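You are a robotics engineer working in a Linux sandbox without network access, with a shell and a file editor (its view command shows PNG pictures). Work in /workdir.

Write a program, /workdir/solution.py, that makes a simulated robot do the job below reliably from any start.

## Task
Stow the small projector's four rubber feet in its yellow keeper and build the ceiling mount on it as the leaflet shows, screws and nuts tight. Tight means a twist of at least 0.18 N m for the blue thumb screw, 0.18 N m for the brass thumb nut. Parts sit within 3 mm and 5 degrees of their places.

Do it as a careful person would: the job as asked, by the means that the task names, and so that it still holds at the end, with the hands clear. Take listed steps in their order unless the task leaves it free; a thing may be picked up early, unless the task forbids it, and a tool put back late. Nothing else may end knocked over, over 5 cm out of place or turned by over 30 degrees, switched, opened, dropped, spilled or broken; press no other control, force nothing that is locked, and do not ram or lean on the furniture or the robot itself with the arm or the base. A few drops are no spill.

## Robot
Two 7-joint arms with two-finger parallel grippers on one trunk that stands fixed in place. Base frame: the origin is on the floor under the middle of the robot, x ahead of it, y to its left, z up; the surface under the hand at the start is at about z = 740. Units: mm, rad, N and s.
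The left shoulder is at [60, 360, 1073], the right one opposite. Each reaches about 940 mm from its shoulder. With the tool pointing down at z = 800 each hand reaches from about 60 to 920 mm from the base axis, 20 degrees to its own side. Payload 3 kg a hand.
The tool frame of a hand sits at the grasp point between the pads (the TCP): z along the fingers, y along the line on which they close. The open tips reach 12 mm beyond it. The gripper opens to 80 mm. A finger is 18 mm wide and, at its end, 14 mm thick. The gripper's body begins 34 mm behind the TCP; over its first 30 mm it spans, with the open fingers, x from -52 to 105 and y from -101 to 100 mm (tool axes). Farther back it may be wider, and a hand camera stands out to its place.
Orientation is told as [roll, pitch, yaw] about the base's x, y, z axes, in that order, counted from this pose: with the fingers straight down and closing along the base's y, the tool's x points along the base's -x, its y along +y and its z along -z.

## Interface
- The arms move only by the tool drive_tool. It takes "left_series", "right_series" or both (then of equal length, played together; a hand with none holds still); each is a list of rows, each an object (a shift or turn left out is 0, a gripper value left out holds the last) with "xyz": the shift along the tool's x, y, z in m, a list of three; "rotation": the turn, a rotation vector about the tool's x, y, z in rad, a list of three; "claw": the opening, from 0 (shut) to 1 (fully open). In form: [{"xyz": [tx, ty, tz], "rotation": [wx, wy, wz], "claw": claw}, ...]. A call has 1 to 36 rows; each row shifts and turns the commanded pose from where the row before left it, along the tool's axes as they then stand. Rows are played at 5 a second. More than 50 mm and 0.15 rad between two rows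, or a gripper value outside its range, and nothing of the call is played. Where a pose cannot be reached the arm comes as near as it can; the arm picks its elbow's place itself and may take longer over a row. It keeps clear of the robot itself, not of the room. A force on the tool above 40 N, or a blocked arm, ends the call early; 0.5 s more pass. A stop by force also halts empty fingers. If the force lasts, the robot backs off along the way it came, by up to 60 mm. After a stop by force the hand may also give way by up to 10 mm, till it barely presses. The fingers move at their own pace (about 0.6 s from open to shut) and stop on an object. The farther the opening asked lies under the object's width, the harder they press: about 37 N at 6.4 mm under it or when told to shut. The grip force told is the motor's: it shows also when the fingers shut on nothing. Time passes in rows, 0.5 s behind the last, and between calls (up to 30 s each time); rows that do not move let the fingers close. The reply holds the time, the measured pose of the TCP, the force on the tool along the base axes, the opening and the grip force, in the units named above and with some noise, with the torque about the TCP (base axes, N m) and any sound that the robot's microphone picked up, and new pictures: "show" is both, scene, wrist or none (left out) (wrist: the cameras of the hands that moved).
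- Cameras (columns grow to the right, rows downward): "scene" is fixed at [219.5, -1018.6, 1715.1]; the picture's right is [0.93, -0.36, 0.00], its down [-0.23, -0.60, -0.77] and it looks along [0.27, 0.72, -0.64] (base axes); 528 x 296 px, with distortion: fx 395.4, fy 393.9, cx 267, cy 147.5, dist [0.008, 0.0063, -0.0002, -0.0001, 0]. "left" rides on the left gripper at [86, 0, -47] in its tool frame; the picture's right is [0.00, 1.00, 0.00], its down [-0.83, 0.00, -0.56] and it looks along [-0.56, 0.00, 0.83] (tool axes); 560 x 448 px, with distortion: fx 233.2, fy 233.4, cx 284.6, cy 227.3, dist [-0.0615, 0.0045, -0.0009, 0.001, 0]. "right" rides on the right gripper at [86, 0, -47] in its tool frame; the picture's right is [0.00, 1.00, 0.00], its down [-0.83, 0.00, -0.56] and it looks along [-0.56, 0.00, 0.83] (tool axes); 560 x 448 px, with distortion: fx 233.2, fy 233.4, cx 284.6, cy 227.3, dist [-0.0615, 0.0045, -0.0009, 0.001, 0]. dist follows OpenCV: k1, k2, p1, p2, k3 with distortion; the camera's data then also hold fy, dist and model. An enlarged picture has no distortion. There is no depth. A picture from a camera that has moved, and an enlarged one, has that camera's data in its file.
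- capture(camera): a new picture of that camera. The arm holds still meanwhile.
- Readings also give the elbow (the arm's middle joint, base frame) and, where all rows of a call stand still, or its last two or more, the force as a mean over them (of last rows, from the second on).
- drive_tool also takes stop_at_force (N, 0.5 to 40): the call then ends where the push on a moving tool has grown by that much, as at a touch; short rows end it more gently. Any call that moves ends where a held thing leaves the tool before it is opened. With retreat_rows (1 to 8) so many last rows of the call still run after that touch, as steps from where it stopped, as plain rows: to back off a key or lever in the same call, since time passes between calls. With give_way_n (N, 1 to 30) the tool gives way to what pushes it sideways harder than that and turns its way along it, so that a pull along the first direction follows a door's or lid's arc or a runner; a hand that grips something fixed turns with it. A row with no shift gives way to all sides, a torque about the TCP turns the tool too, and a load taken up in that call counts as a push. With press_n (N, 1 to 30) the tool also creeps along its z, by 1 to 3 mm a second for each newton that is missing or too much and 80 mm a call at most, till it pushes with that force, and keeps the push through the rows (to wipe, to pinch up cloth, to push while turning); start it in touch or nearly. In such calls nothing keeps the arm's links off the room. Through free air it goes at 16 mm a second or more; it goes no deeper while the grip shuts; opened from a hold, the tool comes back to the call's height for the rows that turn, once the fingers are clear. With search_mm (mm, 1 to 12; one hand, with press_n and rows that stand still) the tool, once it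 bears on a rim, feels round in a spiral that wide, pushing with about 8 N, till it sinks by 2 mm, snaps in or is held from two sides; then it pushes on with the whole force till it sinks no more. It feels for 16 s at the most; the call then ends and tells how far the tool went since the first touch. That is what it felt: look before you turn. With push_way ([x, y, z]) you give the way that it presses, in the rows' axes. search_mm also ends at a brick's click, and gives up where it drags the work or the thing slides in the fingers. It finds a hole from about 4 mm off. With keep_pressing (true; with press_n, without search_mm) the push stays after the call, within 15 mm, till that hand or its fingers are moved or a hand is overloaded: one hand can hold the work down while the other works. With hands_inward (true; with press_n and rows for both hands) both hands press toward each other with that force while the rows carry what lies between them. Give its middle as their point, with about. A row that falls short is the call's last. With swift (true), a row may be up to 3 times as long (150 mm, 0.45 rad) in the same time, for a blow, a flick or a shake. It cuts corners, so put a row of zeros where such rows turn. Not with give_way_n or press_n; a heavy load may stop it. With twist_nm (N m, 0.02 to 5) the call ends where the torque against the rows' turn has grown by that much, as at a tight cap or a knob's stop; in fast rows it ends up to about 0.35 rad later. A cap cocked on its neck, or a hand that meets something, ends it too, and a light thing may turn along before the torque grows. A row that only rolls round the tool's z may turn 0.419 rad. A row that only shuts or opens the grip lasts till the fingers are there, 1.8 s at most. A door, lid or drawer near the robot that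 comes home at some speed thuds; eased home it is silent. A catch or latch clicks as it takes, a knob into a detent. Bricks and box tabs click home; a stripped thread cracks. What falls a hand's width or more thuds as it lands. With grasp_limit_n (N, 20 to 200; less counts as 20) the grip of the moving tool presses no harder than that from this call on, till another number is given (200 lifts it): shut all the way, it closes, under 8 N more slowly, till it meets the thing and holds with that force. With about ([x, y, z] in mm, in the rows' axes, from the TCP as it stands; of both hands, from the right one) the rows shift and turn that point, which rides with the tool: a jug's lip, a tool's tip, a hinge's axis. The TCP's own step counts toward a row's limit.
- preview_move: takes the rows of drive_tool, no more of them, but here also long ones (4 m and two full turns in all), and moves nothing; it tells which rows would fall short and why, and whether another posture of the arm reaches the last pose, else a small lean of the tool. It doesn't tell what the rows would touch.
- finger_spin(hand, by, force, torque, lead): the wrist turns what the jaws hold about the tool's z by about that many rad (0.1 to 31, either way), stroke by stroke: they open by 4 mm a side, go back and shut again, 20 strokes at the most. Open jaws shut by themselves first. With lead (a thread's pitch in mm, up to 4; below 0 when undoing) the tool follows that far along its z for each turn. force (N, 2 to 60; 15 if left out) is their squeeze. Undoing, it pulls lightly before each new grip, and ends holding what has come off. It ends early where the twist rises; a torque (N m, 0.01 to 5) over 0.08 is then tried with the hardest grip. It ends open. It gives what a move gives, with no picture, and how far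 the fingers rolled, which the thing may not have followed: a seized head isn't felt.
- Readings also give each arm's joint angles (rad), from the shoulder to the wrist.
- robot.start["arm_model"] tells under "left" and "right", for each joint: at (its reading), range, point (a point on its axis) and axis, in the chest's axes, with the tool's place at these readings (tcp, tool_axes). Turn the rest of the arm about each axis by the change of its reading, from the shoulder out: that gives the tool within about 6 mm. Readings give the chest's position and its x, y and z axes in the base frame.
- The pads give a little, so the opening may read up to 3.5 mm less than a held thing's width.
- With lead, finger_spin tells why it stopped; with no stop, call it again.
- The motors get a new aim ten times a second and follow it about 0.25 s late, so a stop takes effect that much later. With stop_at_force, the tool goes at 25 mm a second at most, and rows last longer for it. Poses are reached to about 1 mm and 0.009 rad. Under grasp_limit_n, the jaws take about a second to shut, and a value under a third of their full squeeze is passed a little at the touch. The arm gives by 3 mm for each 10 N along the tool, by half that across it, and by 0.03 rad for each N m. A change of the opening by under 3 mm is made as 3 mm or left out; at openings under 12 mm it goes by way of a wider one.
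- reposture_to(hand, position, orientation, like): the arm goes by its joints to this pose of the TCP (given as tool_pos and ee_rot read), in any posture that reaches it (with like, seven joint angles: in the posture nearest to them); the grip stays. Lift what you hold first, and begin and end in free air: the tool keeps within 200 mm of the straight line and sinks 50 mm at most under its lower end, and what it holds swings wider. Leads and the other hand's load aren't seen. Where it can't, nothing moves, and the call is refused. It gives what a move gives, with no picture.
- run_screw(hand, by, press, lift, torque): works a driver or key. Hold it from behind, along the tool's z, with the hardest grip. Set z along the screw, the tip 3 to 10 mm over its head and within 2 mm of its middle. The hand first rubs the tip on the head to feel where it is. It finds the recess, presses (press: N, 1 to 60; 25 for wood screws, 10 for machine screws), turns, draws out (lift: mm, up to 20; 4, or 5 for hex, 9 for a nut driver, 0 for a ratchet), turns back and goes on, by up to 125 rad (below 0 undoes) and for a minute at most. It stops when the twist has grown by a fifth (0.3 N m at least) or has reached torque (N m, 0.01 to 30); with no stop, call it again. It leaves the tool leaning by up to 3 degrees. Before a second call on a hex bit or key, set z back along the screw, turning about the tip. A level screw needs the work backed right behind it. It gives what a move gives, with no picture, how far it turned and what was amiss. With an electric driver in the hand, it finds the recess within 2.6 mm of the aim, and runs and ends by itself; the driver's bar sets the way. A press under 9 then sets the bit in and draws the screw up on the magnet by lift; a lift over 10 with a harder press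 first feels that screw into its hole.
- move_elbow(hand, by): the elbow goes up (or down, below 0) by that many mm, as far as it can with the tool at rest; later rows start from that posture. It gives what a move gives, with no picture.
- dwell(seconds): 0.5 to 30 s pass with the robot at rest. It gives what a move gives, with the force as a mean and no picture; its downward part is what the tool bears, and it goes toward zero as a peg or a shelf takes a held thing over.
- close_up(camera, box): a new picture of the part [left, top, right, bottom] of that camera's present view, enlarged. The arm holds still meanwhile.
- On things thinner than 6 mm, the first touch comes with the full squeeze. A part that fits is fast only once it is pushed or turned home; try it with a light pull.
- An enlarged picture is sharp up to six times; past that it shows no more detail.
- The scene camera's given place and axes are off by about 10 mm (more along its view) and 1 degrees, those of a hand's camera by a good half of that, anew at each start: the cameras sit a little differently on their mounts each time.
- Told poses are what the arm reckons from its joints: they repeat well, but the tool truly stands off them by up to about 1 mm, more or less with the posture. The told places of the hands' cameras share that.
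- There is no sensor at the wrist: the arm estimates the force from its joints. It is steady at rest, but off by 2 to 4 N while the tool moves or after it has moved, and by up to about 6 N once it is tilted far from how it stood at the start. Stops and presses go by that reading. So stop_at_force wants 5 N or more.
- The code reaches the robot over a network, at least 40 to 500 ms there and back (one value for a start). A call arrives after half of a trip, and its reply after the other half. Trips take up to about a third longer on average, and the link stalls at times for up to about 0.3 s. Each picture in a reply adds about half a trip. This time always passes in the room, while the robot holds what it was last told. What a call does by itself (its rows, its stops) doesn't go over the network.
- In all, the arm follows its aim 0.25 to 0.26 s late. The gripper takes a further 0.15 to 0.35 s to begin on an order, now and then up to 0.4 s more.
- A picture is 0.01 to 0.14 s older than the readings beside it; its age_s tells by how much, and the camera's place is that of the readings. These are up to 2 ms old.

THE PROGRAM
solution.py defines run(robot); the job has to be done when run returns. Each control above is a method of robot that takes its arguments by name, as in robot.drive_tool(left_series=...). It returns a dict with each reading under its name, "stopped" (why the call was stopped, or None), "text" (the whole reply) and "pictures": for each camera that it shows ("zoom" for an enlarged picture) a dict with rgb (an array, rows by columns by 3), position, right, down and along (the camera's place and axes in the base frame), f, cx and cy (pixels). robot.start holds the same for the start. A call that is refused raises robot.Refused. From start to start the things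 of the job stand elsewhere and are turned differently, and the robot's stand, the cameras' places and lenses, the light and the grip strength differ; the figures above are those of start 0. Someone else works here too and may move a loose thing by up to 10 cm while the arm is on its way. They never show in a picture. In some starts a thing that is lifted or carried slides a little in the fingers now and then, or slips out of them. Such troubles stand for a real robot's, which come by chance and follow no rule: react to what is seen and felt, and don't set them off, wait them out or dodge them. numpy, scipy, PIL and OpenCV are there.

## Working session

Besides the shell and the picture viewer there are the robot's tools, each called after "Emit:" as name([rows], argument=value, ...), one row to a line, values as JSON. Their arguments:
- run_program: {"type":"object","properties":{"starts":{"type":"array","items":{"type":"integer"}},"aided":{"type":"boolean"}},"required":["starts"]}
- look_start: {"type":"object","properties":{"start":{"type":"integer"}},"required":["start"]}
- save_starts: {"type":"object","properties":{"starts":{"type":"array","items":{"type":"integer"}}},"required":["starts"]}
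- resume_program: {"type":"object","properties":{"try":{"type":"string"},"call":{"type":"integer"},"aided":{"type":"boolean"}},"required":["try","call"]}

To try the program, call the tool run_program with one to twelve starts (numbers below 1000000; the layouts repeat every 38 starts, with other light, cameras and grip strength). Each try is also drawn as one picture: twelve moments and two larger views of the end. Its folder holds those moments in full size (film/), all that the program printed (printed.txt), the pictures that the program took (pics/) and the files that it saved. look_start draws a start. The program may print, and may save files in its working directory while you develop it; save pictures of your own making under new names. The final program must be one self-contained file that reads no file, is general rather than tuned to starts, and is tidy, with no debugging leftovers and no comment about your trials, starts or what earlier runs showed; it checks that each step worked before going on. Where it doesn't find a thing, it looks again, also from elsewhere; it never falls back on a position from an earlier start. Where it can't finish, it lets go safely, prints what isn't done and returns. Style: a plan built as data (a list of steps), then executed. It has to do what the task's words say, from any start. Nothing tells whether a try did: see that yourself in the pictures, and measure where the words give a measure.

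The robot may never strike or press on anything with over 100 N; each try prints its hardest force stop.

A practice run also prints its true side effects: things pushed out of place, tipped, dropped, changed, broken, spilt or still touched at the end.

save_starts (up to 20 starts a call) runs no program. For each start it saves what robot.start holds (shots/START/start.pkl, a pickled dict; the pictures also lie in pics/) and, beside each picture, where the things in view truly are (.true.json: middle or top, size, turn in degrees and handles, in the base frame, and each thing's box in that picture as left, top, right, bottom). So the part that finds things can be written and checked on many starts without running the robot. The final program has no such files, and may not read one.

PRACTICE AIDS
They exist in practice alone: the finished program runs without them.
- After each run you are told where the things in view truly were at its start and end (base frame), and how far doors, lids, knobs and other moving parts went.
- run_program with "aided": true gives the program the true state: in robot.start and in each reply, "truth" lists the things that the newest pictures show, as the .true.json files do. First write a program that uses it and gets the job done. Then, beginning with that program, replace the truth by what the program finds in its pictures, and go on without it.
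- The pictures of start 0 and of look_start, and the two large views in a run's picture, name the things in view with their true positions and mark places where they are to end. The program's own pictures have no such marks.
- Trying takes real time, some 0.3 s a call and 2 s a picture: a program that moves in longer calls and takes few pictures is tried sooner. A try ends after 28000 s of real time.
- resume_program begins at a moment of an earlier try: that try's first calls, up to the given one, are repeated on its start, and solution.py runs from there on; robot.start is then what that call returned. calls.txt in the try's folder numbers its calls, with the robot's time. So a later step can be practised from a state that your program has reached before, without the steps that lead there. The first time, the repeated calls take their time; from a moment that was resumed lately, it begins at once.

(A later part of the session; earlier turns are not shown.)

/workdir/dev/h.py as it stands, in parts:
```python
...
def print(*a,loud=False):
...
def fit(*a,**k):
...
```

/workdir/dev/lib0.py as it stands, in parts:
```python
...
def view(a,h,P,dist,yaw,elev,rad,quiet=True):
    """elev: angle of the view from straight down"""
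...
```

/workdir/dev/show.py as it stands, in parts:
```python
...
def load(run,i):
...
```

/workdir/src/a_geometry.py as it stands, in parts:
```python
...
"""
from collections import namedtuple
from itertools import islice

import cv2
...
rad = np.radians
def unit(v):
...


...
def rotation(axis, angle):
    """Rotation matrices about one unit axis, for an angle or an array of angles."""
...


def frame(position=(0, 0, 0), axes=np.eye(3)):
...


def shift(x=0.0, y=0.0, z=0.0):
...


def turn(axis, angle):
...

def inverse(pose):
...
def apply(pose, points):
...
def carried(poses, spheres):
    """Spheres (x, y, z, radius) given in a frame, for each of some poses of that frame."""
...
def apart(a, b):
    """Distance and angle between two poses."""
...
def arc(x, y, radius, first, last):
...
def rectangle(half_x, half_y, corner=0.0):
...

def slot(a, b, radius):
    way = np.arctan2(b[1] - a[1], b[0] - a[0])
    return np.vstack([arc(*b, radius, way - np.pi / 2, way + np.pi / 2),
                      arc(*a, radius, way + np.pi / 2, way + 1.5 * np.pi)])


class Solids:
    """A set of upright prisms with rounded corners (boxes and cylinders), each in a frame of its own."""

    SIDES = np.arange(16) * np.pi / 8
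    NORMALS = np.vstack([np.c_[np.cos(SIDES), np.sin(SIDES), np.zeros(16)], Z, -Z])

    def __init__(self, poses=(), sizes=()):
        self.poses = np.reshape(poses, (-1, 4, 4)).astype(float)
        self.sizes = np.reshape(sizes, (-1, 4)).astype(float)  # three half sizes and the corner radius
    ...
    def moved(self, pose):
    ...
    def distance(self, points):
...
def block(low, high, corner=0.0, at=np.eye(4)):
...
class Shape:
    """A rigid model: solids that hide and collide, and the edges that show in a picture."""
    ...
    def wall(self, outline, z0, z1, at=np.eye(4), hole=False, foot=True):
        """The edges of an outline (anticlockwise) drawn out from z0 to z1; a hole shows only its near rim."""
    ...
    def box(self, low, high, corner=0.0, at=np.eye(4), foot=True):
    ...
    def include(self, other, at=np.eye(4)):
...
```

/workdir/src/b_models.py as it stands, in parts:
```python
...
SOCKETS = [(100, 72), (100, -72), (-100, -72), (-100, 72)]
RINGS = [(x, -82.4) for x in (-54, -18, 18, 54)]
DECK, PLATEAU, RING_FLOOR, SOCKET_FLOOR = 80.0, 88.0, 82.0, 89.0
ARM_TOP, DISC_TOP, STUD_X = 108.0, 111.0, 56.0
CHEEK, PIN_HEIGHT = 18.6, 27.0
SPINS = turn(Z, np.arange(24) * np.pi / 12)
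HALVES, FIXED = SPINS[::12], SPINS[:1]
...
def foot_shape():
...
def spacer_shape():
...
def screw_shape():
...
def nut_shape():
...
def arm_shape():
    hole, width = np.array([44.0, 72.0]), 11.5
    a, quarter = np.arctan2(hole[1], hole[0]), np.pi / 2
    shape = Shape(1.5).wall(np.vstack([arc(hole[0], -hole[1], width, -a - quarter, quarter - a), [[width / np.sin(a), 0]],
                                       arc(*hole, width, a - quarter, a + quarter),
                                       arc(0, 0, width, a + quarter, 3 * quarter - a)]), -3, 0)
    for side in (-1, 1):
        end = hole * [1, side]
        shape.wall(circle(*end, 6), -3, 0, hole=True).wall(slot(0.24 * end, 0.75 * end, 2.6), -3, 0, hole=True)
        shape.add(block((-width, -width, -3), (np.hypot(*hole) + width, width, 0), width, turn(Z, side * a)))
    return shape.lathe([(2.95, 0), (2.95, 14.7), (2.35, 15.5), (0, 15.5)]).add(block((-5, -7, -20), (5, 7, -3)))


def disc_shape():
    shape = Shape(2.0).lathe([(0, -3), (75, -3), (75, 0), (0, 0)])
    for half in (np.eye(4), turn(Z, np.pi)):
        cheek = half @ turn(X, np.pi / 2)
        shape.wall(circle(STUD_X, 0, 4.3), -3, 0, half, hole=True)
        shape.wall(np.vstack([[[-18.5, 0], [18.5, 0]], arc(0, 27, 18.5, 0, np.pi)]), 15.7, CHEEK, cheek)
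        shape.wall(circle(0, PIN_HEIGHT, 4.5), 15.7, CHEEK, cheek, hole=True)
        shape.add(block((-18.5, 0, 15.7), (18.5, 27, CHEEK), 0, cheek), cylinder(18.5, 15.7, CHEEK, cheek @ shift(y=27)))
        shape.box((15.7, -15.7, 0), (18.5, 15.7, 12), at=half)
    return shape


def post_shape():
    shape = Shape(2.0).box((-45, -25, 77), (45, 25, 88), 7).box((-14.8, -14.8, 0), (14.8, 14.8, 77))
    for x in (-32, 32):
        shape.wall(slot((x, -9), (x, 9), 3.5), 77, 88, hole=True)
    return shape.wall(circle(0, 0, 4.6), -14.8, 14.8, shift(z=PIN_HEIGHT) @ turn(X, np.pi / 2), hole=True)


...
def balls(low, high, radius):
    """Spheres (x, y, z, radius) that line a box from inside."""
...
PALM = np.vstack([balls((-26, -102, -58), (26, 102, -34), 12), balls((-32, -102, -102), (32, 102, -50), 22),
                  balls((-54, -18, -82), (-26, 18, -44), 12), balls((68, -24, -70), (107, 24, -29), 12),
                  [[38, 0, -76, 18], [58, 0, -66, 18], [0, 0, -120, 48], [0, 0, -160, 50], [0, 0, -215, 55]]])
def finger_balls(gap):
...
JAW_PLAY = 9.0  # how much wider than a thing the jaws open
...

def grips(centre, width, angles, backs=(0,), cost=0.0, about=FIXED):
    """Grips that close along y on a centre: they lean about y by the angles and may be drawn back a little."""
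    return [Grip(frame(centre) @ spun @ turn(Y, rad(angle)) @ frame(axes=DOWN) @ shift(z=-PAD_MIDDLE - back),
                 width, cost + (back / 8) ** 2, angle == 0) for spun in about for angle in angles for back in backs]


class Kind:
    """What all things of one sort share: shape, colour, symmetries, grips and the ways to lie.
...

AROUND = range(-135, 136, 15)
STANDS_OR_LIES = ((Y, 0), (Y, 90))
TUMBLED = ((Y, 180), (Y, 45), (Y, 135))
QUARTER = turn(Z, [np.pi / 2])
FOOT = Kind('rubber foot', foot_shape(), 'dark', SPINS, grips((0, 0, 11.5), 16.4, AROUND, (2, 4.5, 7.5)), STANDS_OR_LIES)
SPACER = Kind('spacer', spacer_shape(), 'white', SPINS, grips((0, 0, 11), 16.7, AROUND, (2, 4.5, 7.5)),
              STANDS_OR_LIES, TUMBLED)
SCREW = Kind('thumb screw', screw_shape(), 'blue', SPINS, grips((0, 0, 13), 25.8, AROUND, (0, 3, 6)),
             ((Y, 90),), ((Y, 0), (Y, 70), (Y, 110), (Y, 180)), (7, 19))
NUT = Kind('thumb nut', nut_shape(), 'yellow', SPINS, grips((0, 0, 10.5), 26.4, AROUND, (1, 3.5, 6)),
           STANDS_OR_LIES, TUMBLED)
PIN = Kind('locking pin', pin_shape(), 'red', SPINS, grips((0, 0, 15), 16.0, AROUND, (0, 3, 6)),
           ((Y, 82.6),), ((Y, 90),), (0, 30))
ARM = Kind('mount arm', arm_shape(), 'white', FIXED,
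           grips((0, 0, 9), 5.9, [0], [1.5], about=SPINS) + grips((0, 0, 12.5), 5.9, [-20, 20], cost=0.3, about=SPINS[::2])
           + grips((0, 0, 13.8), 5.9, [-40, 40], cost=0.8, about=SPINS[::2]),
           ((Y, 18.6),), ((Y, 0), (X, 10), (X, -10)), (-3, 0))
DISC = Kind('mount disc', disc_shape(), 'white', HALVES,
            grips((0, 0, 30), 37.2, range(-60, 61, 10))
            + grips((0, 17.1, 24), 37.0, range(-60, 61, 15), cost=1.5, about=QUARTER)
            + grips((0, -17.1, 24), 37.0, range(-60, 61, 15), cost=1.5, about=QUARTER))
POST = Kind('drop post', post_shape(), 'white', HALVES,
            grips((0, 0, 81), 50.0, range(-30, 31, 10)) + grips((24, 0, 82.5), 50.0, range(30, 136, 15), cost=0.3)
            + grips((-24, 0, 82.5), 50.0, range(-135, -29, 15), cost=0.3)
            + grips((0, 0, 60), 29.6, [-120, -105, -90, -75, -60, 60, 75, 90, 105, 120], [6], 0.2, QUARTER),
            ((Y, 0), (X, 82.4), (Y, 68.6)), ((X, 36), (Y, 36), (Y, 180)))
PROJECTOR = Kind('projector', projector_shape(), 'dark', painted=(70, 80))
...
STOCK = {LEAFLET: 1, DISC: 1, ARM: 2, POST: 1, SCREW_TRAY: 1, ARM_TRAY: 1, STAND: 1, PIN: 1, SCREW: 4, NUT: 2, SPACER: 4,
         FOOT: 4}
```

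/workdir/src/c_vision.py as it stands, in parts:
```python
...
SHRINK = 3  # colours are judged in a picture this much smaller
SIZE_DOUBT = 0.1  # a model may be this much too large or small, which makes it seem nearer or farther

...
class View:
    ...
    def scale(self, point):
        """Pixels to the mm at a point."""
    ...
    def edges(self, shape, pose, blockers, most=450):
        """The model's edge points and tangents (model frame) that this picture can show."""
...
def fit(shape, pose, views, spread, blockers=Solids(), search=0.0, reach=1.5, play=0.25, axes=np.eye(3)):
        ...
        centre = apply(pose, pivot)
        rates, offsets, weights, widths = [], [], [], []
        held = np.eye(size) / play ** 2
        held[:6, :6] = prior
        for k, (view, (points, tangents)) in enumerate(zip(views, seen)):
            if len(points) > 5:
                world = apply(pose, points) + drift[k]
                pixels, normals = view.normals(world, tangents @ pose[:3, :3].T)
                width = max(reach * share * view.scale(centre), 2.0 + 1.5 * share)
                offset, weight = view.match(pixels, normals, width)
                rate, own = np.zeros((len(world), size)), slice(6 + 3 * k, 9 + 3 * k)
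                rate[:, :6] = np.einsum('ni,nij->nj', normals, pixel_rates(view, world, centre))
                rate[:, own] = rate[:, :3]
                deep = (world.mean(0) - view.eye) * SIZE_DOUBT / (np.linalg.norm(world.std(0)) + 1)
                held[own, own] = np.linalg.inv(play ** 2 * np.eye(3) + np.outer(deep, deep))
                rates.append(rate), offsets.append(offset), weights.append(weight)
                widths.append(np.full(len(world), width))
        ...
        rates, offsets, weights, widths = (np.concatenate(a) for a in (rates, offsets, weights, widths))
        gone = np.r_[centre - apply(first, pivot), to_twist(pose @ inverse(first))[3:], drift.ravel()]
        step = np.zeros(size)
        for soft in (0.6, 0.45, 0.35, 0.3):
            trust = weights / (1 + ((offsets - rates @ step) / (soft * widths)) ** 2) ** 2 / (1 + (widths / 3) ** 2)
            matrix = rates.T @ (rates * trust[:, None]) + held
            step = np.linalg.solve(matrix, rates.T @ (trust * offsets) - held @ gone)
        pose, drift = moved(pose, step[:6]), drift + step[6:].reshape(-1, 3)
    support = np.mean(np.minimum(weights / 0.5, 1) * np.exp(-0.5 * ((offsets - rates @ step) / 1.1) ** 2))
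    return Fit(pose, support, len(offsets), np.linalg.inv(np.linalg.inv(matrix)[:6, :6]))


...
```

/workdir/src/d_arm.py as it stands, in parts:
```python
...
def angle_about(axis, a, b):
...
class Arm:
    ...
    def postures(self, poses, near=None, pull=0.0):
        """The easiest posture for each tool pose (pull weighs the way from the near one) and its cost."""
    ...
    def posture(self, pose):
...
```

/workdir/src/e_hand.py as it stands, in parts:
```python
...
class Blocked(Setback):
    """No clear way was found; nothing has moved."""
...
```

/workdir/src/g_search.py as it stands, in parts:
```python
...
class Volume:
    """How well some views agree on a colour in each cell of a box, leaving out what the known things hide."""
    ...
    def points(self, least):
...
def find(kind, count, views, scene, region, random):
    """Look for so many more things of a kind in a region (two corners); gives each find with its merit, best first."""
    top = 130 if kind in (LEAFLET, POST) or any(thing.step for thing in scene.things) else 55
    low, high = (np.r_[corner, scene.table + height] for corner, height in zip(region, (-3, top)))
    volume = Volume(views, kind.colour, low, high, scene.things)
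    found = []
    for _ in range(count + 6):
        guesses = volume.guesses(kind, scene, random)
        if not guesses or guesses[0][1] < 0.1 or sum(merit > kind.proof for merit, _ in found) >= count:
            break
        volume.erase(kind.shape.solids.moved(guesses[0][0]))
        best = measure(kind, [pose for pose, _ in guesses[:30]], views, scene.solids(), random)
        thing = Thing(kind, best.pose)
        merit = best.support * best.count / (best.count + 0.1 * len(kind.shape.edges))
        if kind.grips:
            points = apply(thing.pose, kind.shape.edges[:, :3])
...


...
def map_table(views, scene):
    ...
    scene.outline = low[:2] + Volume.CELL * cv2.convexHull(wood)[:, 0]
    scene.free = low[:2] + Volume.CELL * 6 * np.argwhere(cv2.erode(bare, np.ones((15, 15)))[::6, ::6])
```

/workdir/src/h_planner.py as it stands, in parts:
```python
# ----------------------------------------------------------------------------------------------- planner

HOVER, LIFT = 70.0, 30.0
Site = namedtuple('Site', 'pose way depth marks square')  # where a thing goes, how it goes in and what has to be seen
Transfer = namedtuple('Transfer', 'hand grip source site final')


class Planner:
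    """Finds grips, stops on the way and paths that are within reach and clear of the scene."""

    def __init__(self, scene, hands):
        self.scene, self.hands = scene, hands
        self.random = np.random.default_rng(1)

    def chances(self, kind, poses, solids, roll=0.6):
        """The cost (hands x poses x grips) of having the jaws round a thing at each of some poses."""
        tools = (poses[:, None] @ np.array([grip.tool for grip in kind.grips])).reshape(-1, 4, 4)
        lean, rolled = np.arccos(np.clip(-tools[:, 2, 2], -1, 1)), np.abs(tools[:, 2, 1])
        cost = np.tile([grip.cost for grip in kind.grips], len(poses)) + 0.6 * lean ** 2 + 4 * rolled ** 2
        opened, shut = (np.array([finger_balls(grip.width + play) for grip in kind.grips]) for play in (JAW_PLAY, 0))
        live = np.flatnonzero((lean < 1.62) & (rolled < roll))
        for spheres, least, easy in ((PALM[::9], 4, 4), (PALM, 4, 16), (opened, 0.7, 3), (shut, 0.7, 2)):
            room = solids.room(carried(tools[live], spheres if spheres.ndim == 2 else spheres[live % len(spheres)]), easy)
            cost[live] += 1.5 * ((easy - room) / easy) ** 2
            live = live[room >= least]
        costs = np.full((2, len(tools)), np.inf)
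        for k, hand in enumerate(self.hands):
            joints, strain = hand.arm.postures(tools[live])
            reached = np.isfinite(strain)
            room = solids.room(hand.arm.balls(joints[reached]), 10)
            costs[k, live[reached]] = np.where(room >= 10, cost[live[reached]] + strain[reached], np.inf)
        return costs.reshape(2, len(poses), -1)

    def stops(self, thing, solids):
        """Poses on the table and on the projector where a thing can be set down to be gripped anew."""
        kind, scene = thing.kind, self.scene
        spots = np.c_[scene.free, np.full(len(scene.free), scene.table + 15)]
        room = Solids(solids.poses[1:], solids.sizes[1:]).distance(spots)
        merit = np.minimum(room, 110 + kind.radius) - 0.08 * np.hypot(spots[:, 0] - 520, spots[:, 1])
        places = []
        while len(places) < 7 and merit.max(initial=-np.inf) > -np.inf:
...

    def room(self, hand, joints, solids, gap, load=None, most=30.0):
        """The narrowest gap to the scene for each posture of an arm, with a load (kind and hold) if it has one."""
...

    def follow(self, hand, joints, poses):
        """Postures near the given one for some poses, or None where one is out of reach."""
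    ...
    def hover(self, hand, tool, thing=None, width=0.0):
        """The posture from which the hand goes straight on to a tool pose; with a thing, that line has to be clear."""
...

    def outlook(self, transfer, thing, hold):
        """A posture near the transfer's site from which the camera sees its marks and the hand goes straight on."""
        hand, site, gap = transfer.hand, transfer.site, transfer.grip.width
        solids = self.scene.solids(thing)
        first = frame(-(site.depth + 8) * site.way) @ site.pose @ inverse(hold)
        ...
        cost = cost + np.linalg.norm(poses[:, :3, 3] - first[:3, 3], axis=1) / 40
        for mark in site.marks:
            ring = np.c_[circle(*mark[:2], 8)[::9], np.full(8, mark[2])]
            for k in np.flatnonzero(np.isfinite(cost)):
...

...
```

View /workdir/m1.png

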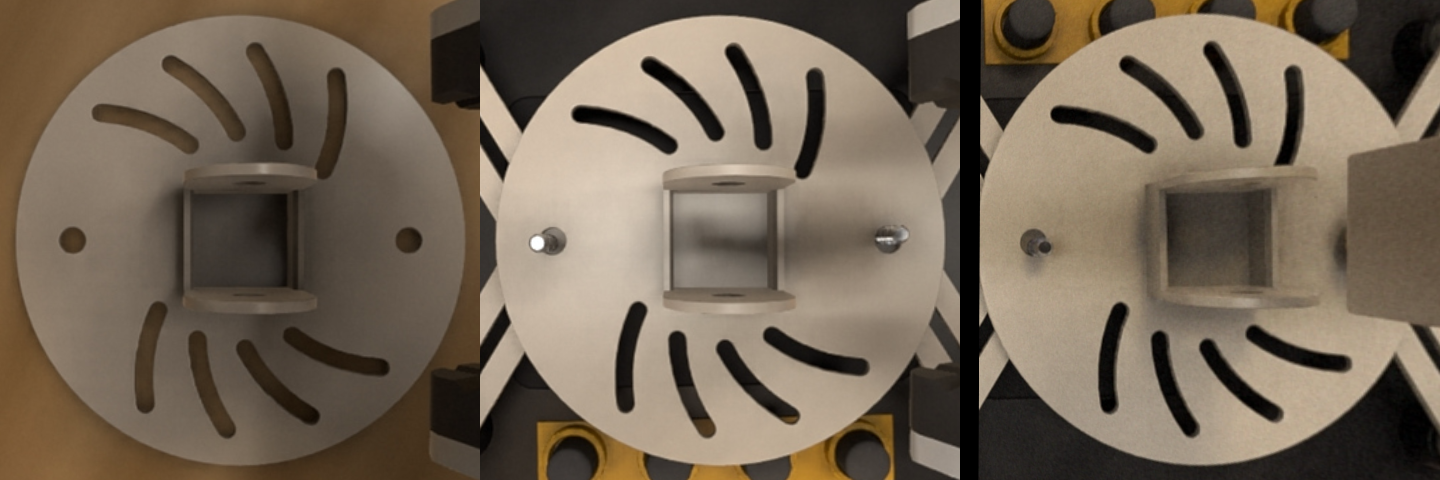

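```bash
cd /workdir && python - <<'E'
p='src/a_geometry.py'; s=open(p).read()
a=s.index('def slot(a, b, radius):'); b=s.index('class Solids:')
s=s[:a]+'''def slot(line, radius):
    """The outline round a line of points."""
    line = np.asarray(line, float)
    ways = unit(np.gradient(line, axis=0))
    right = radius * np.c_[ways[:, 1], -ways[:, 0]]
    first, last = np.arctan2(*right[[0, -1]].T[::-1])
    return np.vstack([line + right, arc(*line[-1], radius, last, last + np.pi),
                      (line - right)[::-1], arc(*line[0], radius, first + np.pi, first + 2 * np.pi)])


'''+s[b:]
open(p,'w').write(s)
p='src/b_models.py'; s=open(p).read()
s=s.replace("slot(0.24 * end, 0.75 * end, 2.6)","slot([0.24 * end, 0.75 * end], 2.6)").replace("slot((x, -9), (x, 9), 3.5)","slot([(x, -9), (x, 9)], 3.5)")
s=s.replace('''        shape.box((15.7, -15.7, 0), (18.5, 15.7, 12), at=half)
''','''        shape.box((15.7, -15.7, 0), (18.5, 15.7, 12), at=half)
        radii = np.linspace(SL[0], SL[1], 9)
        for middle in (51, 77, 103, 129):
            a = rad(middle + SL[2] - SL[3] * (radii - 49.5))
            shape.wall(slot(np.c_[radii * np.cos(a), radii * np.sin(a)], SL[4]), -3, 0, half, hole=True)
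''').replace("def disc_shape():","SL=[36,63,0,.72,3]\ndef disc_shape():")
open(p,'w').write(s)
E
python - <<'E'
exec(open('/workdir/dev/ck.py').read())
D=[load('021',i) for i in (82,83,87,88)]
def sc():
    sh=disc_shape(); return np.mean([fit(sh,d['new'],d['views'],(1,1,.7,.02,.02,.02),d['blockers'],0,1.).support for d in D])
best=sc(); print(best)
for it in range(2):
  for k,st in enumerate((.3,.3,.2,.015,.12)):
    for sg in(1,-1):
        while True:
            SL[k]+=sg*st/(1+it); v=sc()
            if v>best: best=v
            else: SL[k]-=sg*st/(1+it); break
print(best,SL)
E
```

```text
0.8275426629310095
0.8659270755293892 [36.3, 63.0, 1.0, 0.72, 2.94]
```

```bash
cd /workdir && python - <<'E'
p='src/b_models.py'; s=open(p).read()
s=s.replace("SL=[36,63,0,.72,3]\n","").replace("np.linspace(SL[0], SL[1], 9)","np.linspace(36.3, 63, 9)").replace("(51, 77, 103, 129)","(52, 78, 104, 130)").replace("middle + SL[2] - SL[3] *","middle - 0.72 *").replace("SL[4]","2.95")
open(p,'w').write(s)
p='src/c_vision.py'; s=open(p).read()
s=s.replace("width = max(reach * share * view.scale(centre), 2.0 + 1.5 * share)","width = max(max(reach * share, SHAPE_DOUBT) * view.scale(world.mean(0)), 2.0 + 1.5 * share)")
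s=s.replace("((offsets - rates @ step) / 1.1) ** 2))","((offsets - rates @ step) / (0.55 * widths)) ** 2))")
s=s.replace("SIZE_DOUBT = 0.1 ","SHAPE_DOUBT = 0.35  # a model's edges may be this far off the real ones\nSIZE_DOUBT = 0.1 ")
open(p,'w').write(s)
E
cat > dev/t.py <<'E'
exec(open('/workdir/dev/ck.py').read())
from collections import defaultdict
F=[('017_start1',i) for i in range(1,82,2)]+[('017_start0',i) for i in range(40,66,2)]+[('021',i) for i in range(82,104)]+[('022',i) for i in range(95,109)]
D=[load(*f) for f in F]
for sd in (0.01,.3,.45):
    SHAPE_DOUBT=sd; R=defaultdict(list); rnd=np.random.default_rng(0)
    for d in D:
        if not d['views']: continue
        sp=(3,3,.7,.03,.03,.05) if d['kind'].grips else (1.5,1.5,.5,.0005,.0005,.004)
        t=fit(d['shape'],d['new'],d['views'],sp,d['blockers'],0,1.2); a=rnd.uniform(0,7)
        f=fit(d['shape'],shift(16*np.cos(a),16*np.sin(a))@d['new'],d['views'],sp,d['blockers'],5,1.)
        if t.count>15: R[d['kind'].name].append((t.support,f.support if apart(f.pose,d['new'])[0]>6 and f.count>15 else 0,np.linalg.norm(apply(t.pose,d['kind'].middle)-apply(d['new'],d['kind'].middle))))
    print(sd,' | '.join('%s %.2f/%.2f f%.2f d%.2f'%(k.split()[-1],np.min(v,0)[0],np.median(v,0)[0],np.max(v,0)[1],np.max(v,0)[2]) for k,v in R.items()))
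E
python dev/t.py
```

```text
0.01 foot 0.73/0.81 f0.31 d0.47 | projector 0.42/0.65 f0.26 d0.61 | spacer 0.44/0.76 f0.37 d0.33 | arm 0.65/0.80 f0.59 d0.32 | screw 0.60/0.66 f0.35 d0.47 | disc 0.59/0.71 f0.18 d0.53 | nut 0.46/0.49 f0.50 d0.56 | post 0.83/0.87 f0.32 d0.06 | pin 0.59/0.68 f0.27 d0.25
0.3 foot 0.79/0.86 f0.35 d0.48 | projector 0.43/0.72 f0.30 d0.61 | spacer 0.55/0.83 f0.47 d0.39 | arm 0.69/0.80 f0.59 d0.32 | screw 0.61/0.70 f0.36 d0.47 | disc 0.59/0.72 f0.18 d0.53 | nut 0.61/0.67 f0.55 d0.51 | post 0.83/0.87 f0.32 d0.06 | pin 0.59/0.68 f0.27 d0.25
0.45 foot 0.87/0.91 f0.45 d0.47 | projector 0.46/0.80 f0.37 d0.63 | spacer 0.57/0.88 f0.52 d0.42 | arm 0.75/0.80 f0.59 d0.32 | screw 0.71/0.80 f0.43 d0.43 | disc 0.65/0.78 f0.19 d0.54 | nut 0.76/0.79 f0.63 d0.42 | post 0.83/0.87 f0.32 d0.06 | pin 0.62/0.70 f0.29 d0.25
```

```bash
cd /workdir && sed -i 's/^SHAPE_DOUBT = 0.35/SHAPE_DOUBT = 0.4/' src/c_vision.py && python - <<'E'
p='src/a_geometry.py'; s=open(p).read()
s=s.replace("from collections import namedtuple\nfrom itertools import islice\n","from collections import Counter, namedtuple\nfrom contextlib import contextmanager, suppress\nfrom dataclasses import dataclass\n")
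open(p,'w').write(s)

p='src/b_models.py'; s=open(p).read()
a=s.index("AROUND = range"); b=s.index("PIN = Kind(")
s=s[:a]+'''AROUND = range(-135, 136, 15)
STANDS_OR_LIES = ((Y, 0), (Y, 90))
TUMBLED = ((Y, 180), (Y, 45), (Y, 135))
QUARTER = turn(Z, [np.pi / 2])


def end_grips(low, high, backs):
    """Grips on the two ends of a turned part, to get it out of a narrow place."""
    return grips((0, 0, (low + high) / 2), high - low, [0], backs, 0.5, turn(X, [np.pi / 2, -np.pi / 2]), square=False)


FOOT = Kind('rubber foot', foot_shape(), 'dark', SPINS,
            grips((0, 0, 11.5), 16.4, AROUND, (2, 4.5, 7.5)) + end_grips(0, 16.8, (2.5, 6)), STANDS_OR_LIES)
SPACER = Kind('spacer', spacer_shape(), 'white', SPINS,
              grips((0, 0, 11), 16.7, AROUND, (2, 4.5, 7.5)) + end_grips(0, 18.6, (2.5, 6)), STANDS_OR_LIES, TUMBLED)
SCREW = Kind('thumb screw', screw_shape(), 'blue', SPINS,
             grips((0, 0, 13), 25.8, AROUND, (0, 3, 6)) + end_grips(-22.3, 19, (0, 3.5)),
             ((Y, 90),), ((Y, 0), (Y, 70), (Y, 110), (Y, 180)), (7, 19))
NUT = Kind('thumb nut', nut_shape(), 'yellow', SPINS,
           grips((0, 0, 10.5), 26.4, AROUND, (1, 3.5, 6)) + end_grips(0, 15.9, (1, 5, 9)), STANDS_OR_LIES, TUMBLED)
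'''+s[b:]
s=s.replace("cost=0.0, about=FIXED):","cost=0.0, about=FIXED, square=True):").replace("(back / 8) ** 2, angle == 0) for spun","(back / 8) ** 2, square and angle == 0) for spun")
s+='''

# For dragging the projector: grips on each of its sockets, and points all round its sides.
SOCKET_GRIPS = [grips((x, y, 91), 28.5, [0], about=SPINS[::2]) + grips((x, y, 94), 28.5, [-40, -20, 20, 40], about=SPINS[::2])
                for x, y in SOCKETS]
FLANKS = Shape(10.0).box((-130, -105, 4), (130, 105, 76), 14).box((37, -127, 4), (107, -105, 40)).edges[:, :4] * [1, 1, 1, 0]
'''
open(p,'w').write(s)
E
cat > src/f_scene.py <<'E'
# ------------------------------------------------------------------------------------------------- scene

Site = namedtuple('Site', 'pose way depth marks')  # where a thing goes, how it goes in and what has to be seen


class Thing:
    def __init__(self, kind, pose):
        self.kind, self.pose = kind, pose
        self.seat = None  # the seat that it has been put in
        self.fast = False  # whether it has been pressed home or screwed tight there

    @property
    def solids(self):
        return self.kind.shape.solids.moved(self.pose)

    @property
    def middle(self):
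        return apply(self.pose, self.kind.middle)

    def gap_to(self, other):
        return other.solids.distance(apply(self.pose, self.kind.balls[:, :3])).min()


class Scene:
    """What is known of the things on the table."""

    def __init__(self, table):
        self.table = table
        self.things = []
        self.free = np.zeros((0, 3))  # points of the table that were seen bare, each with the bare radius round it
        self.outline = rectangle(2000, 2000)  # of the table, anticlockwise
        self.unknown = Solids()  # keeps the hands off what has not been found yet

    def all(self, kind):
        return [thing for thing in self.things if thing.kind is kind]

    def loose(self, kind=None):
        return [thing for thing in self.things if thing.kind.grips and not thing.seat and kind in (None, thing.kind)]

    @property
    def projector(self):
        return self.all(PROJECTOR)[0]

    def missing(self, kind):
        return STOCK[kind] - len(self.all(kind))

    def layer(self, height, near=200.0):
        """The room up to some height over the table, from some distance ahead of the robot on."""
        return block((near, -2000, self.table - 60), (2000, 2000, self.table + height))

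    def solids(self, *but):
        return sum((thing.solids for thing in self.things if thing not in but), self.layer(0, -200))

    def over_table(self, points, margin=0.0):
        inside = np.ones(len(points), bool)
        for corner, way in zip(self.outline, unit(np.roll(self.outline, -1, 0) - self.outline)):
            inside &= (points[:, :2] - corner) @ [-way[1], way[0]] > margin
        return inside

    def riders(self):
        """The things that stand on the projector."""
        local = [np.abs(apply(inverse(self.projector.pose), thing.middle) - [0, 0, 140]) for thing in self.things]
        return [thing for thing, place in zip(self.things, local)
                if (place < [130, 105, 60]).all() and thing.kind is not PROJECTOR]

    def assembly(self):
        """The projector with what has been built onto it, as one model."""
        shape = Shape().include(PROJECTOR.shape)
        for thing in self.things:
            if thing.seat:
                shape.include(thing.kind.shape, inverse(self.projector.pose) @ thing.pose)
        return shape

    def place(self, thing, pose):
        if thing.kind is PROJECTOR:
            for rider in self.riders():
                rider.pose = pose @ inverse(thing.pose) @ rider.pose
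        thing.pose = pose

    @contextmanager
    def supposing(self, without, pose=None):
        """For a while, leave out some things and have the projector at another pose."""
        things, poses = self.things, [thing.pose for thing in self.things]
        self.things = [thing for thing in things if thing not in without]
        self.place(self.projector, self.projector.pose if pose is None else pose)
        try:
            yield
        finally:
            self.things = things
            for thing, kept in zip(things, poses):
                thing.pose = kept

    def anchor(self, seat):
        """The thing that is in a seat (the projector for no seat)."""
        return next((thing for thing in self.things if thing.seat is seat), None) if seat else self.projector

    def site(self, seat):
        """Where a seat is now, going by the things that bear its marks."""
        base = self.projector.pose
        marks = np.array([apply(self.anchor(by).pose @ inverse(by.pose) if by and self.anchor(by) else base, point)
                          for by, point in seat.marks])
        planned = apply(base, [point for _, point in seat.marks])
        twist = angle_about(Z, planned[-1] - planned[0], marks[-1] - marks[0]) if len(marks) > 1 else 0.0
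        change = frame(marks.mean(0)) @ turn(Z, twist) @ frame(-planned.mean(0)) @ base
        return Site(change @ seat.pose, change[:3, :3] @ seat.way, seat.depth, marks)


E
cat > src/i_plan.py <<'E'
# -------------------------------------------------------------------------------------------------- plan

@dataclass(eq=False)
class Seat:
    """The place of one part, in the projector's frame."""
    name: str
    kind: Kind
    pose: np.ndarray
    marks: list  # what the part goes into or onto: each a seat (None for the projector itself) and a point
    depth: float  # how far it goes in
    way: tuple = (0, 0, -1)
    tight: float = 0.0  # the last stretch of the depth, which takes pressing or, with a pitch, turning
    pitch: float = 0.0
    slack: float = 2.0  # how much earlier it may come to a stop


Step = namedtuple('Step', 'action seat')


def build_plan():
    feet = [Seat(f'rubber foot {k + 1} in the keeper', FOOT, shift(x, y, RING_FLOOR), [(None, (x, y, 88))], 5.8,
                 tight=3.0, slack=1.5) for k, (x, y) in enumerate(RINGS)]
    spacers = [Seat(f'spacer {k + 1} in its socket', SPACER, shift(x, y, SOCKET_FLOOR), [(None, (x, y, 94))], 5.0, slack=2.5)
               for k, (x, y) in enumerate(SOCKETS)]
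    bores = [(spacer, (x, y, 107.5)) for spacer, (x, y) in zip(spacers, SOCKETS)]
    arms = [Seat(f'arm {k + 1} on its spacers', ARM, half @ shift(STUD_X, 0, ARM_TOP), bores[2 * k:2 * k + 2], 2.5, slack=1.5)
            for k, half in enumerate(HALVES)]
    screws = [Seat(f'thumb screw {k + 1} in its socket', SCREW, shift(x, y, ARM_TOP), [bores[k]], 21.5, tight=3.2, pitch=0.8)
              for k, (x, y) in enumerate(SOCKETS)]
    studs = [(arm, (x, 0, 120)) for arm, x in zip(arms, (STUD_X, -STUD_X))]
    disc = Seat('the disc on the studs', DISC, shift(z=DISC_TOP), studs, 15.5, slack=2.5)
    nuts = [Seat(f'thumb nut {k + 1} on its stud', NUT, shift(*stud[1][:2], DISC_TOP), [stud], 12.5, tight=6.0, pitch=1.0,
                 slack=3.5) for k, stud in enumerate(studs)]
    cheeks = [(disc, (0, y, DISC_TOP + PIN_HEIGHT)) for y in (-CHEEK, CHEEK)]
    post = Seat('the drop post in the clevis', POST, shift(z=DISC_TOP), cheeks, 45.5, slack=2.5)
    pin = Seat('the locking pin through the post', PIN, frame(cheeks[0][1], rotation(X, np.pi / 2)), cheeks, 46.0, (0, 1, 0))
    return ([Step(action, foot) for foot in feet for action in ('place', 'press')]
            + [Step('place', seat) for seat in spacers + arms + screws]
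            + [Step('tighten', screw) for screw in screws]
            + [Step('place', seat) for seat in [disc] + nuts]
            + [Step('tighten', nut) for nut in nuts]
            + [Step('place', post), Step('place', pin)])


E
python - <<'E'
p='/workdir/src/h_planner.py'; s=open(p).read()
tail=s[s.index("    def room(self, hand, joints"):]
head='''# ----------------------------------------------------------------------------------------------- planner

HOVER, LIFT = 70.0, 30.0
EASY_REACH = 765.0  # how far from its shoulder, seen from above, a hand still works well upright
OUTPOSTS = [(x, y, 0) for x, y in SOCKETS] + [(0, -165, 0)]  # where on the projector it has to: the sockets, and before the pin
TRAIL = 92.0  # the radius at which the projector's friction on the table acts
Transfer = namedtuple('Transfer', 'thing hand grip source site final')
Pull = namedtuple('Pull', 'hand grip poses')


class Planner:
    """Finds grips, stops on the way and paths that are within reach and clear of the scene."""

    def __init__(self, scene, hands):
        self.scene, self.hands = scene, hands
        self.shunned = []  # tool poses with which something went wrong

    # grips and routes

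    def chances(self, grips, poses, solids, roll=0.6):
        """The cost (hands x poses x grips) of having the jaws round a thing at each of some poses."""
        tools = (poses[:, None] @ np.array([grip.tool for grip in grips])).reshape(-1, 4, 4)
        lean, rolled = np.arccos(np.clip(-tools[:, 2, 2], -1, 1)), np.abs(tools[:, 2, 1])
        cost = np.tile([grip.cost for grip in grips], len(poses)) + 0.6 * lean ** 2 + 4 * rolled ** 2
        for tool in self.shunned:
            cost += 1.5 * np.exp(-(((tools - tool)[:, :3] / [0.9, 0.9, 0.9, 40]) ** 2).sum((1, 2)))
        opened, shut = (np.array([finger_balls(grip.width + play) for grip in grips]) for play in (JAW_PLAY, 0))
        live = np.flatnonzero((lean < 1.62) & (rolled < roll))
        for spheres, least, easy in ((PALM[::9], 4, 4), (PALM, 4, 16), (opened, 0.7, 3), (shut, 0.7, 2)):
            room = solids.room(carried(tools[live], spheres if spheres.ndim == 2 else spheres[live % len(spheres)]), easy)
            cost[live] += 1.5 * ((easy - room) / easy) ** 2
            live = live[room >= least]
        costs = np.full((2, len(tools)), np.inf)
        for k, hand in enumerate(self.hands if len(live) else []):
            joints, strain = hand.arm.postures(tools[live])
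            reached = np.isfinite(strain)
            room = solids.room(hand.arm.balls(joints[reached]), 10)
            costs[k, live[reached]] = np.where(room >= 10, cost[live[reached]] + strain[reached], np.inf)
        return costs.reshape(2, len(poses), -1)

    def stops(self, kind, solids, on_projector):
        """Poses where a thing can be set down, to be gripped anew or to be out of the way."""
        scene = self.scene
        free = scene.free[scene.free[:, 2] > 0.8 * kind.radius]
        spots = np.c_[free[:, :2], np.full(len(free), scene.table + 15)]
        room = Solids(solids.poses[1:], solids.sizes[1:]).distance(spots)
        merit = np.minimum(room, 110 + kind.radius) - 0.08 * np.hypot(spots[:, 0] - 520, spots[:, 1])
        places = []
        while len(places) < 7 and merit.max(initial=-np.inf) > -np.inf:
            best = spots[merit.argmax()]
            merit[np.linalg.norm(spots - best, axis=1) < 90] = -np.inf
            places += [(shift(best[0], best[1], scene.table), kind.rests)]
        if on_projector and kind in (NUT, SPACER, FOOT, POST, DISC):
            tops = [(0, 0, PLATEAU)] + [(x, y, DECK) for x, y in ((-45, 86), (0, 86), (45, 86), (-110, 0), (110, 0)) if kind.round]
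            places += [(scene.projector.pose @ shift(*top), kind.rests[:1]) for top in tops]
        found = []
        for place, rests in places:
            for rest in rests:
                count = 1 if kind.round and rest[2, 2] > 0.99 else 6 if kind is DISC else 12
                found += [place @ turn(Z, k * np.pi / 6) @ rest for k in range(count)]
        found = np.reshape(found, (-1, 4, 4))
        return found[solids.room(carried(shift(z=7) @ found, kind.balls), 6) >= 6]

    def choose(self, things, seat, keep_off=Solids()):
        """The best way to begin bringing one of the things to a seat (or just elsewhere, without one)."""
        site, found = seat and self.scene.site(seat), []
        for staged in (False, True) if seat else (True,):
            for thing in things:
                if not staged or min([cost for cost, _ in found], default=np.inf) > 6:
                    found += self.route(thing, site, staged, keep_off)
        if not found:
            raise Blocked(f'no way is found to move the {things[0].kind.name}')
        return min(found, key=lambda way: way[0])[1]

    def route(self, thing, site, staged, keep_off):
        """The cost and the first leg of the best route from a thing's pose, by way of stops if staged, to the site."""
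        kind, solids = thing.kind, self.scene.solids(thing)
        holder = next((hand for hand in self.hands if hand.load is thing), None)
        grips = kind.grips + ([holder.grip._replace(tool=inverse(holder.hold))] if holder else [])
        poses = [pose @ kind.turns for pose in [thing.pose] + ([site.pose] if site else [])]
        costs = [self.chances(grips, each, solids) for each in poses]
        if holder:
            costs[0][:] = np.inf
            costs[0][self.hands.index(holder), 0, -1] = 0
        if not all(np.isfinite(each).any() for each in costs):
            return []
        stops = self.stops(kind, solids + keep_off, bool(site)) if staged else []
        if len(stops):
            stops = stops[:, None] @ kind.turns[::2 if kind.round else 1]
            poses += list(stops)
            costs += np.split(self.chances(grips, stops.reshape(-1, 4, 4), solids, 0.4), len(stops), 1)
        covered = solids.room(carried(frame(np.outer([0.3, 0.6, 1], LIFT * Z)) @ thing.pose, kind.balls), 0).min() < -1
        best = np.array([each.min(1).ravel() for each in costs])
        for _ in range(120):
            total, legs = cheapest_route(best, bool(site))
            transfers = []
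            for first, last, choice in legs:
                k, g = divmod(choice, len(grips))
                turns = [costs[node][k, :, g].argmin() for node in (first, last)]
                source, target, final = poses[first][turns[0]], poses[last][turns[1]], bool(site) and last == 1
                end = site._replace(pose=target) if final else Site(target, -Z, 2.0, [])
                transfers.append(Transfer(thing, self.hands[k], grips[g], source, end, final))
                flaw = self.flaw(transfers[-1], held=bool(holder) and first == 0)
                if flaw is not None:
                    node = (first, last)[flaw]
                    costs[node][k, turns[flaw], g] = np.inf
                    best[node, choice] = costs[node][k, :, g].min()
                    break
            else:
                return [(total + 6 * covered, transfers[0])] if legs else []
        return []

    def flaw(self, transfer, held):
        """Which end of a transfer (0 or 1) the hand cannot come up to, if any."""
        end = 0
        with suppress(Blocked):
            if not held:
                self.hover(transfer.hand, transfer.source @ transfer.grip.tool, transfer.thing, transfer.grip.width)
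            end = 1
            self.outlook(transfer, inverse(transfer.grip.tool), quick=True)
            return None
        return end

    def from_above(self, thing):
        """The hand, the grip and the thing's pose for working on a seated thing along its axis."""
        grips, solids = [grip for grip in thing.kind.grips if grip.square], self.scene.solids(thing)
        poses = frame(thing.pose[:3, 3]) @ SPINS
        costs = self.chances(grips, poses, solids)
        if thing.seat.pitch:
            home = self.scene.site(thing.seat).pose @ SPINS
            swept = np.array([solids.room(carried(home @ grip.tool, PALM), 4).min() for grip in grips])
            costs += np.where(swept > 0, (4 - swept) / 4, np.inf)
        costs += np.array([np.linalg.norm(hand.pose[:3, 3] - thing.middle) / 600 for hand in self.hands])[:, None, None]
        if not np.isfinite(costs.min()):
            raise Blocked(f'the {thing.kind.name} cannot be reached from above')
        k, variant, g = np.unravel_index(costs.argmin(), costs.shape)
        return self.hands[k], grips[g], poses[variant]

    # making room

    def make_room(self, things, need, deep=True):
        """A transfer or a pull that leads towards need(thing) no longer being blocked for one of the things."""
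        scene = self.scene

        def possible(thing, without, pose=None):
            with scene.supposing([other for other in without if other is not thing], pose), suppress(Blocked):
                return bool(need(thing))
            return False

        for thing in things:
            near = [other for other in scene.loose() if other is not thing
                    and (thing.gap_to(other) < 170 or other in scene.riders())]
            if near and possible(thing, near):
                for other in sorted(near, key=thing.gap_to, reverse=True):
                    if len(near) > 1 and possible(thing, [each for each in near if each is not other]):
                        near.remove(other)
                with suppress(Blocked):
                    return self.set_aside(near, Solids(), deep)
        if not deep:
            raise Blocked(f'the {things[0].kind.name} is hemmed in')
        return self.drag(lambda pose: any(possible(thing, scene.loose(), pose) for thing in things))

    def set_aside(self, things, keep_off, deep=True):
        try:
            return self.choose(things, None, keep_off)
        except Blocked:
            if not deep:
                raise
        return self.make_room(things, lambda thing: self.choose([thing], None, keep_off), deep=False)

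    def stretch(self, pose):
        """How far the hands have to reach for the work on the projector if it has this pose."""
        shoulders = np.array([hand.arm.shoulder for hand in self.hands])
        return np.linalg.norm((apply(pose, OUTPOSTS)[:, None] - shoulders)[..., :2], axis=-1).min(1).max()

    def pulls(self):
        """Straight pulls on a socket: each with its cost, the socket, the projector's poses and the loose things in its way."""
        scene, start = self.scene, self.scene.projector.pose
        others = [thing for thing in scene.things if thing is not scene.projector and thing not in scene.riders()]
        for k, socket in enumerate(np.c_[SOCKETS, np.zeros(4)]):
            for angle in rad(np.arange(-100, 101, 20)):
                step, poses = 10 * rotation(Z, angle) @ unit(start[:3, :3] @ socket), [start]
                for _ in range(18):
                    lever, pivot = poses[-1][:3, :3] @ socket, apply(poses[-1], socket)
                    spin = np.cross(lever, step)[2] / (TRAIL ** 2 + lever @ lever)
                    poses.append(frame(pivot + step) @ turn(Z, spin) @ frame(-pivot) @ poses[-1])
                flanks = carried(np.array(poses), FLANKS)
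                gaps = np.array([thing.solids.room(flanks, 10) for thing in others])
                hit = np.maximum.accumulate(gaps < gaps[:, :1] - 1.5, axis=1)
                for n in range(2, len(poses), 2):
                    swept = [thing for thing, flag in zip(others, hit[:, n]) if flag]
                    if not all(thing.kind.grips for thing in swept) or not scene.over_table(flanks[n], 10).all():
                        break
                    strain = max(self.stretch(poses[n]) - EASY_REACH, 0) / 12
                    yield n / 10 + len(swept) + 3 * apart(start, poses[n])[1] + strain, k, poses[:n + 1], swept

    def drag(self, good):
        """The next move towards having the projector at a pose that is good: a pull, or clearing its way."""
        scene, stuck = self.scene, []
        for _, socket, poses, swept in sorted(self.pulls(), key=lambda pull: pull[0]):
            if any(set(things) <= set(swept) for things in stuck) or not good(poses[-1]):
                continue
            costs = 0
            for pose in poses[0], poses[-1]:
                with scene.supposing(swept, pose):
                    costs = costs + self.chances(SOCKET_GRIPS[socket], pose[None], scene.solids())[:, 0]
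            for k, g in zip(*np.unravel_index(np.argsort(costs, axis=None)[:8], costs.shape)):
                hand, grip = self.hands[k], SOCKET_GRIPS[socket][g]
                if not np.isfinite(costs[k, g]) or self.follow(
                        hand, hand.arm.posture(poses[0] @ grip.tool), [pose @ grip.tool for pose in poses]) is None:
                    continue
                if not swept:
                    return Pull(hand, grip, poses)
                with suppress(Blocked):
                    return self.set_aside(swept, sum((PROJECTOR.shape.solids.moved(pose) for pose in poses[::-4]), Solids()))
                stuck.append(swept)
                break
        raise Blocked('no way is found to make room')

    # paths

'''
tail=tail.replace('''    def outlook(self, transfer, thing, hold):
        """A posture near the transfer's site from which the camera sees its marks and the hand goes straight on."""
        hand, site, gap = transfer.hand, transfer.site, transfer.grip.width
''','''    def outlook(self, transfer, hold, quick=False):
        """A posture near the transfer's site from which the camera sees its marks and the hand goes straight on."""
        thing, hand, site, gap = transfer.thing, transfer.hand, transfer.site, transfer.grip.width
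''').replace("        for mark in site.marks:\n","        for mark in [] if quick else site.marks:\n")
func='''def cheapest_route(costs, to_site):
    """The total cost and the legs (from, to, choice) of the best route, given the cost of each choice at each node.

    Node 0 is the start. The route ends at node 1 if that is a site, else at any other node.
    """
    to_go = np.full(len(costs), np.inf)
    to_go[1:2 if to_site else None] = 0.0
    for _ in range(3 * to_site):
        to_go[2:] = (costs[2:] + (costs + to_go[:, None]).min(0)).min(1) + 3.0
    total, node, legs = (costs[0] + costs + to_go[:, None]).min(), 0, []
    while np.isfinite(total) and to_go[node] > 0:
        legs.append((node, *np.unravel_index((costs[node] + costs + to_go[:, None]).argmin(), costs.shape)))
        node = legs[-1][1]
    return total, legs


'''
head=head.replace("class Planner:",func+"class Planner:")
open(p,'w').write(head+tail)
p='/workdir/src/g_search.py'; s=open(p).read()
s=s.replace("any(thing.step for","any(thing.seat for")
s=s.replace('''    scene.free = low[:2] + Volume.CELL * 6 * np.argwhere(cv2.erode(bare, np.ones((15, 15)))[::6, ::6])''','''    radii = Volume.CELL * cv2.distanceTransform(bare, cv2.DIST_L2, 5)[::6, ::6]
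    scene.free = np.c_[low[:2] + Volume.CELL * 6 * np.argwhere(radii > 20), radii[radii > 20]]''')
open(p,'w').write(s)
E
```

```text
(no output)
```

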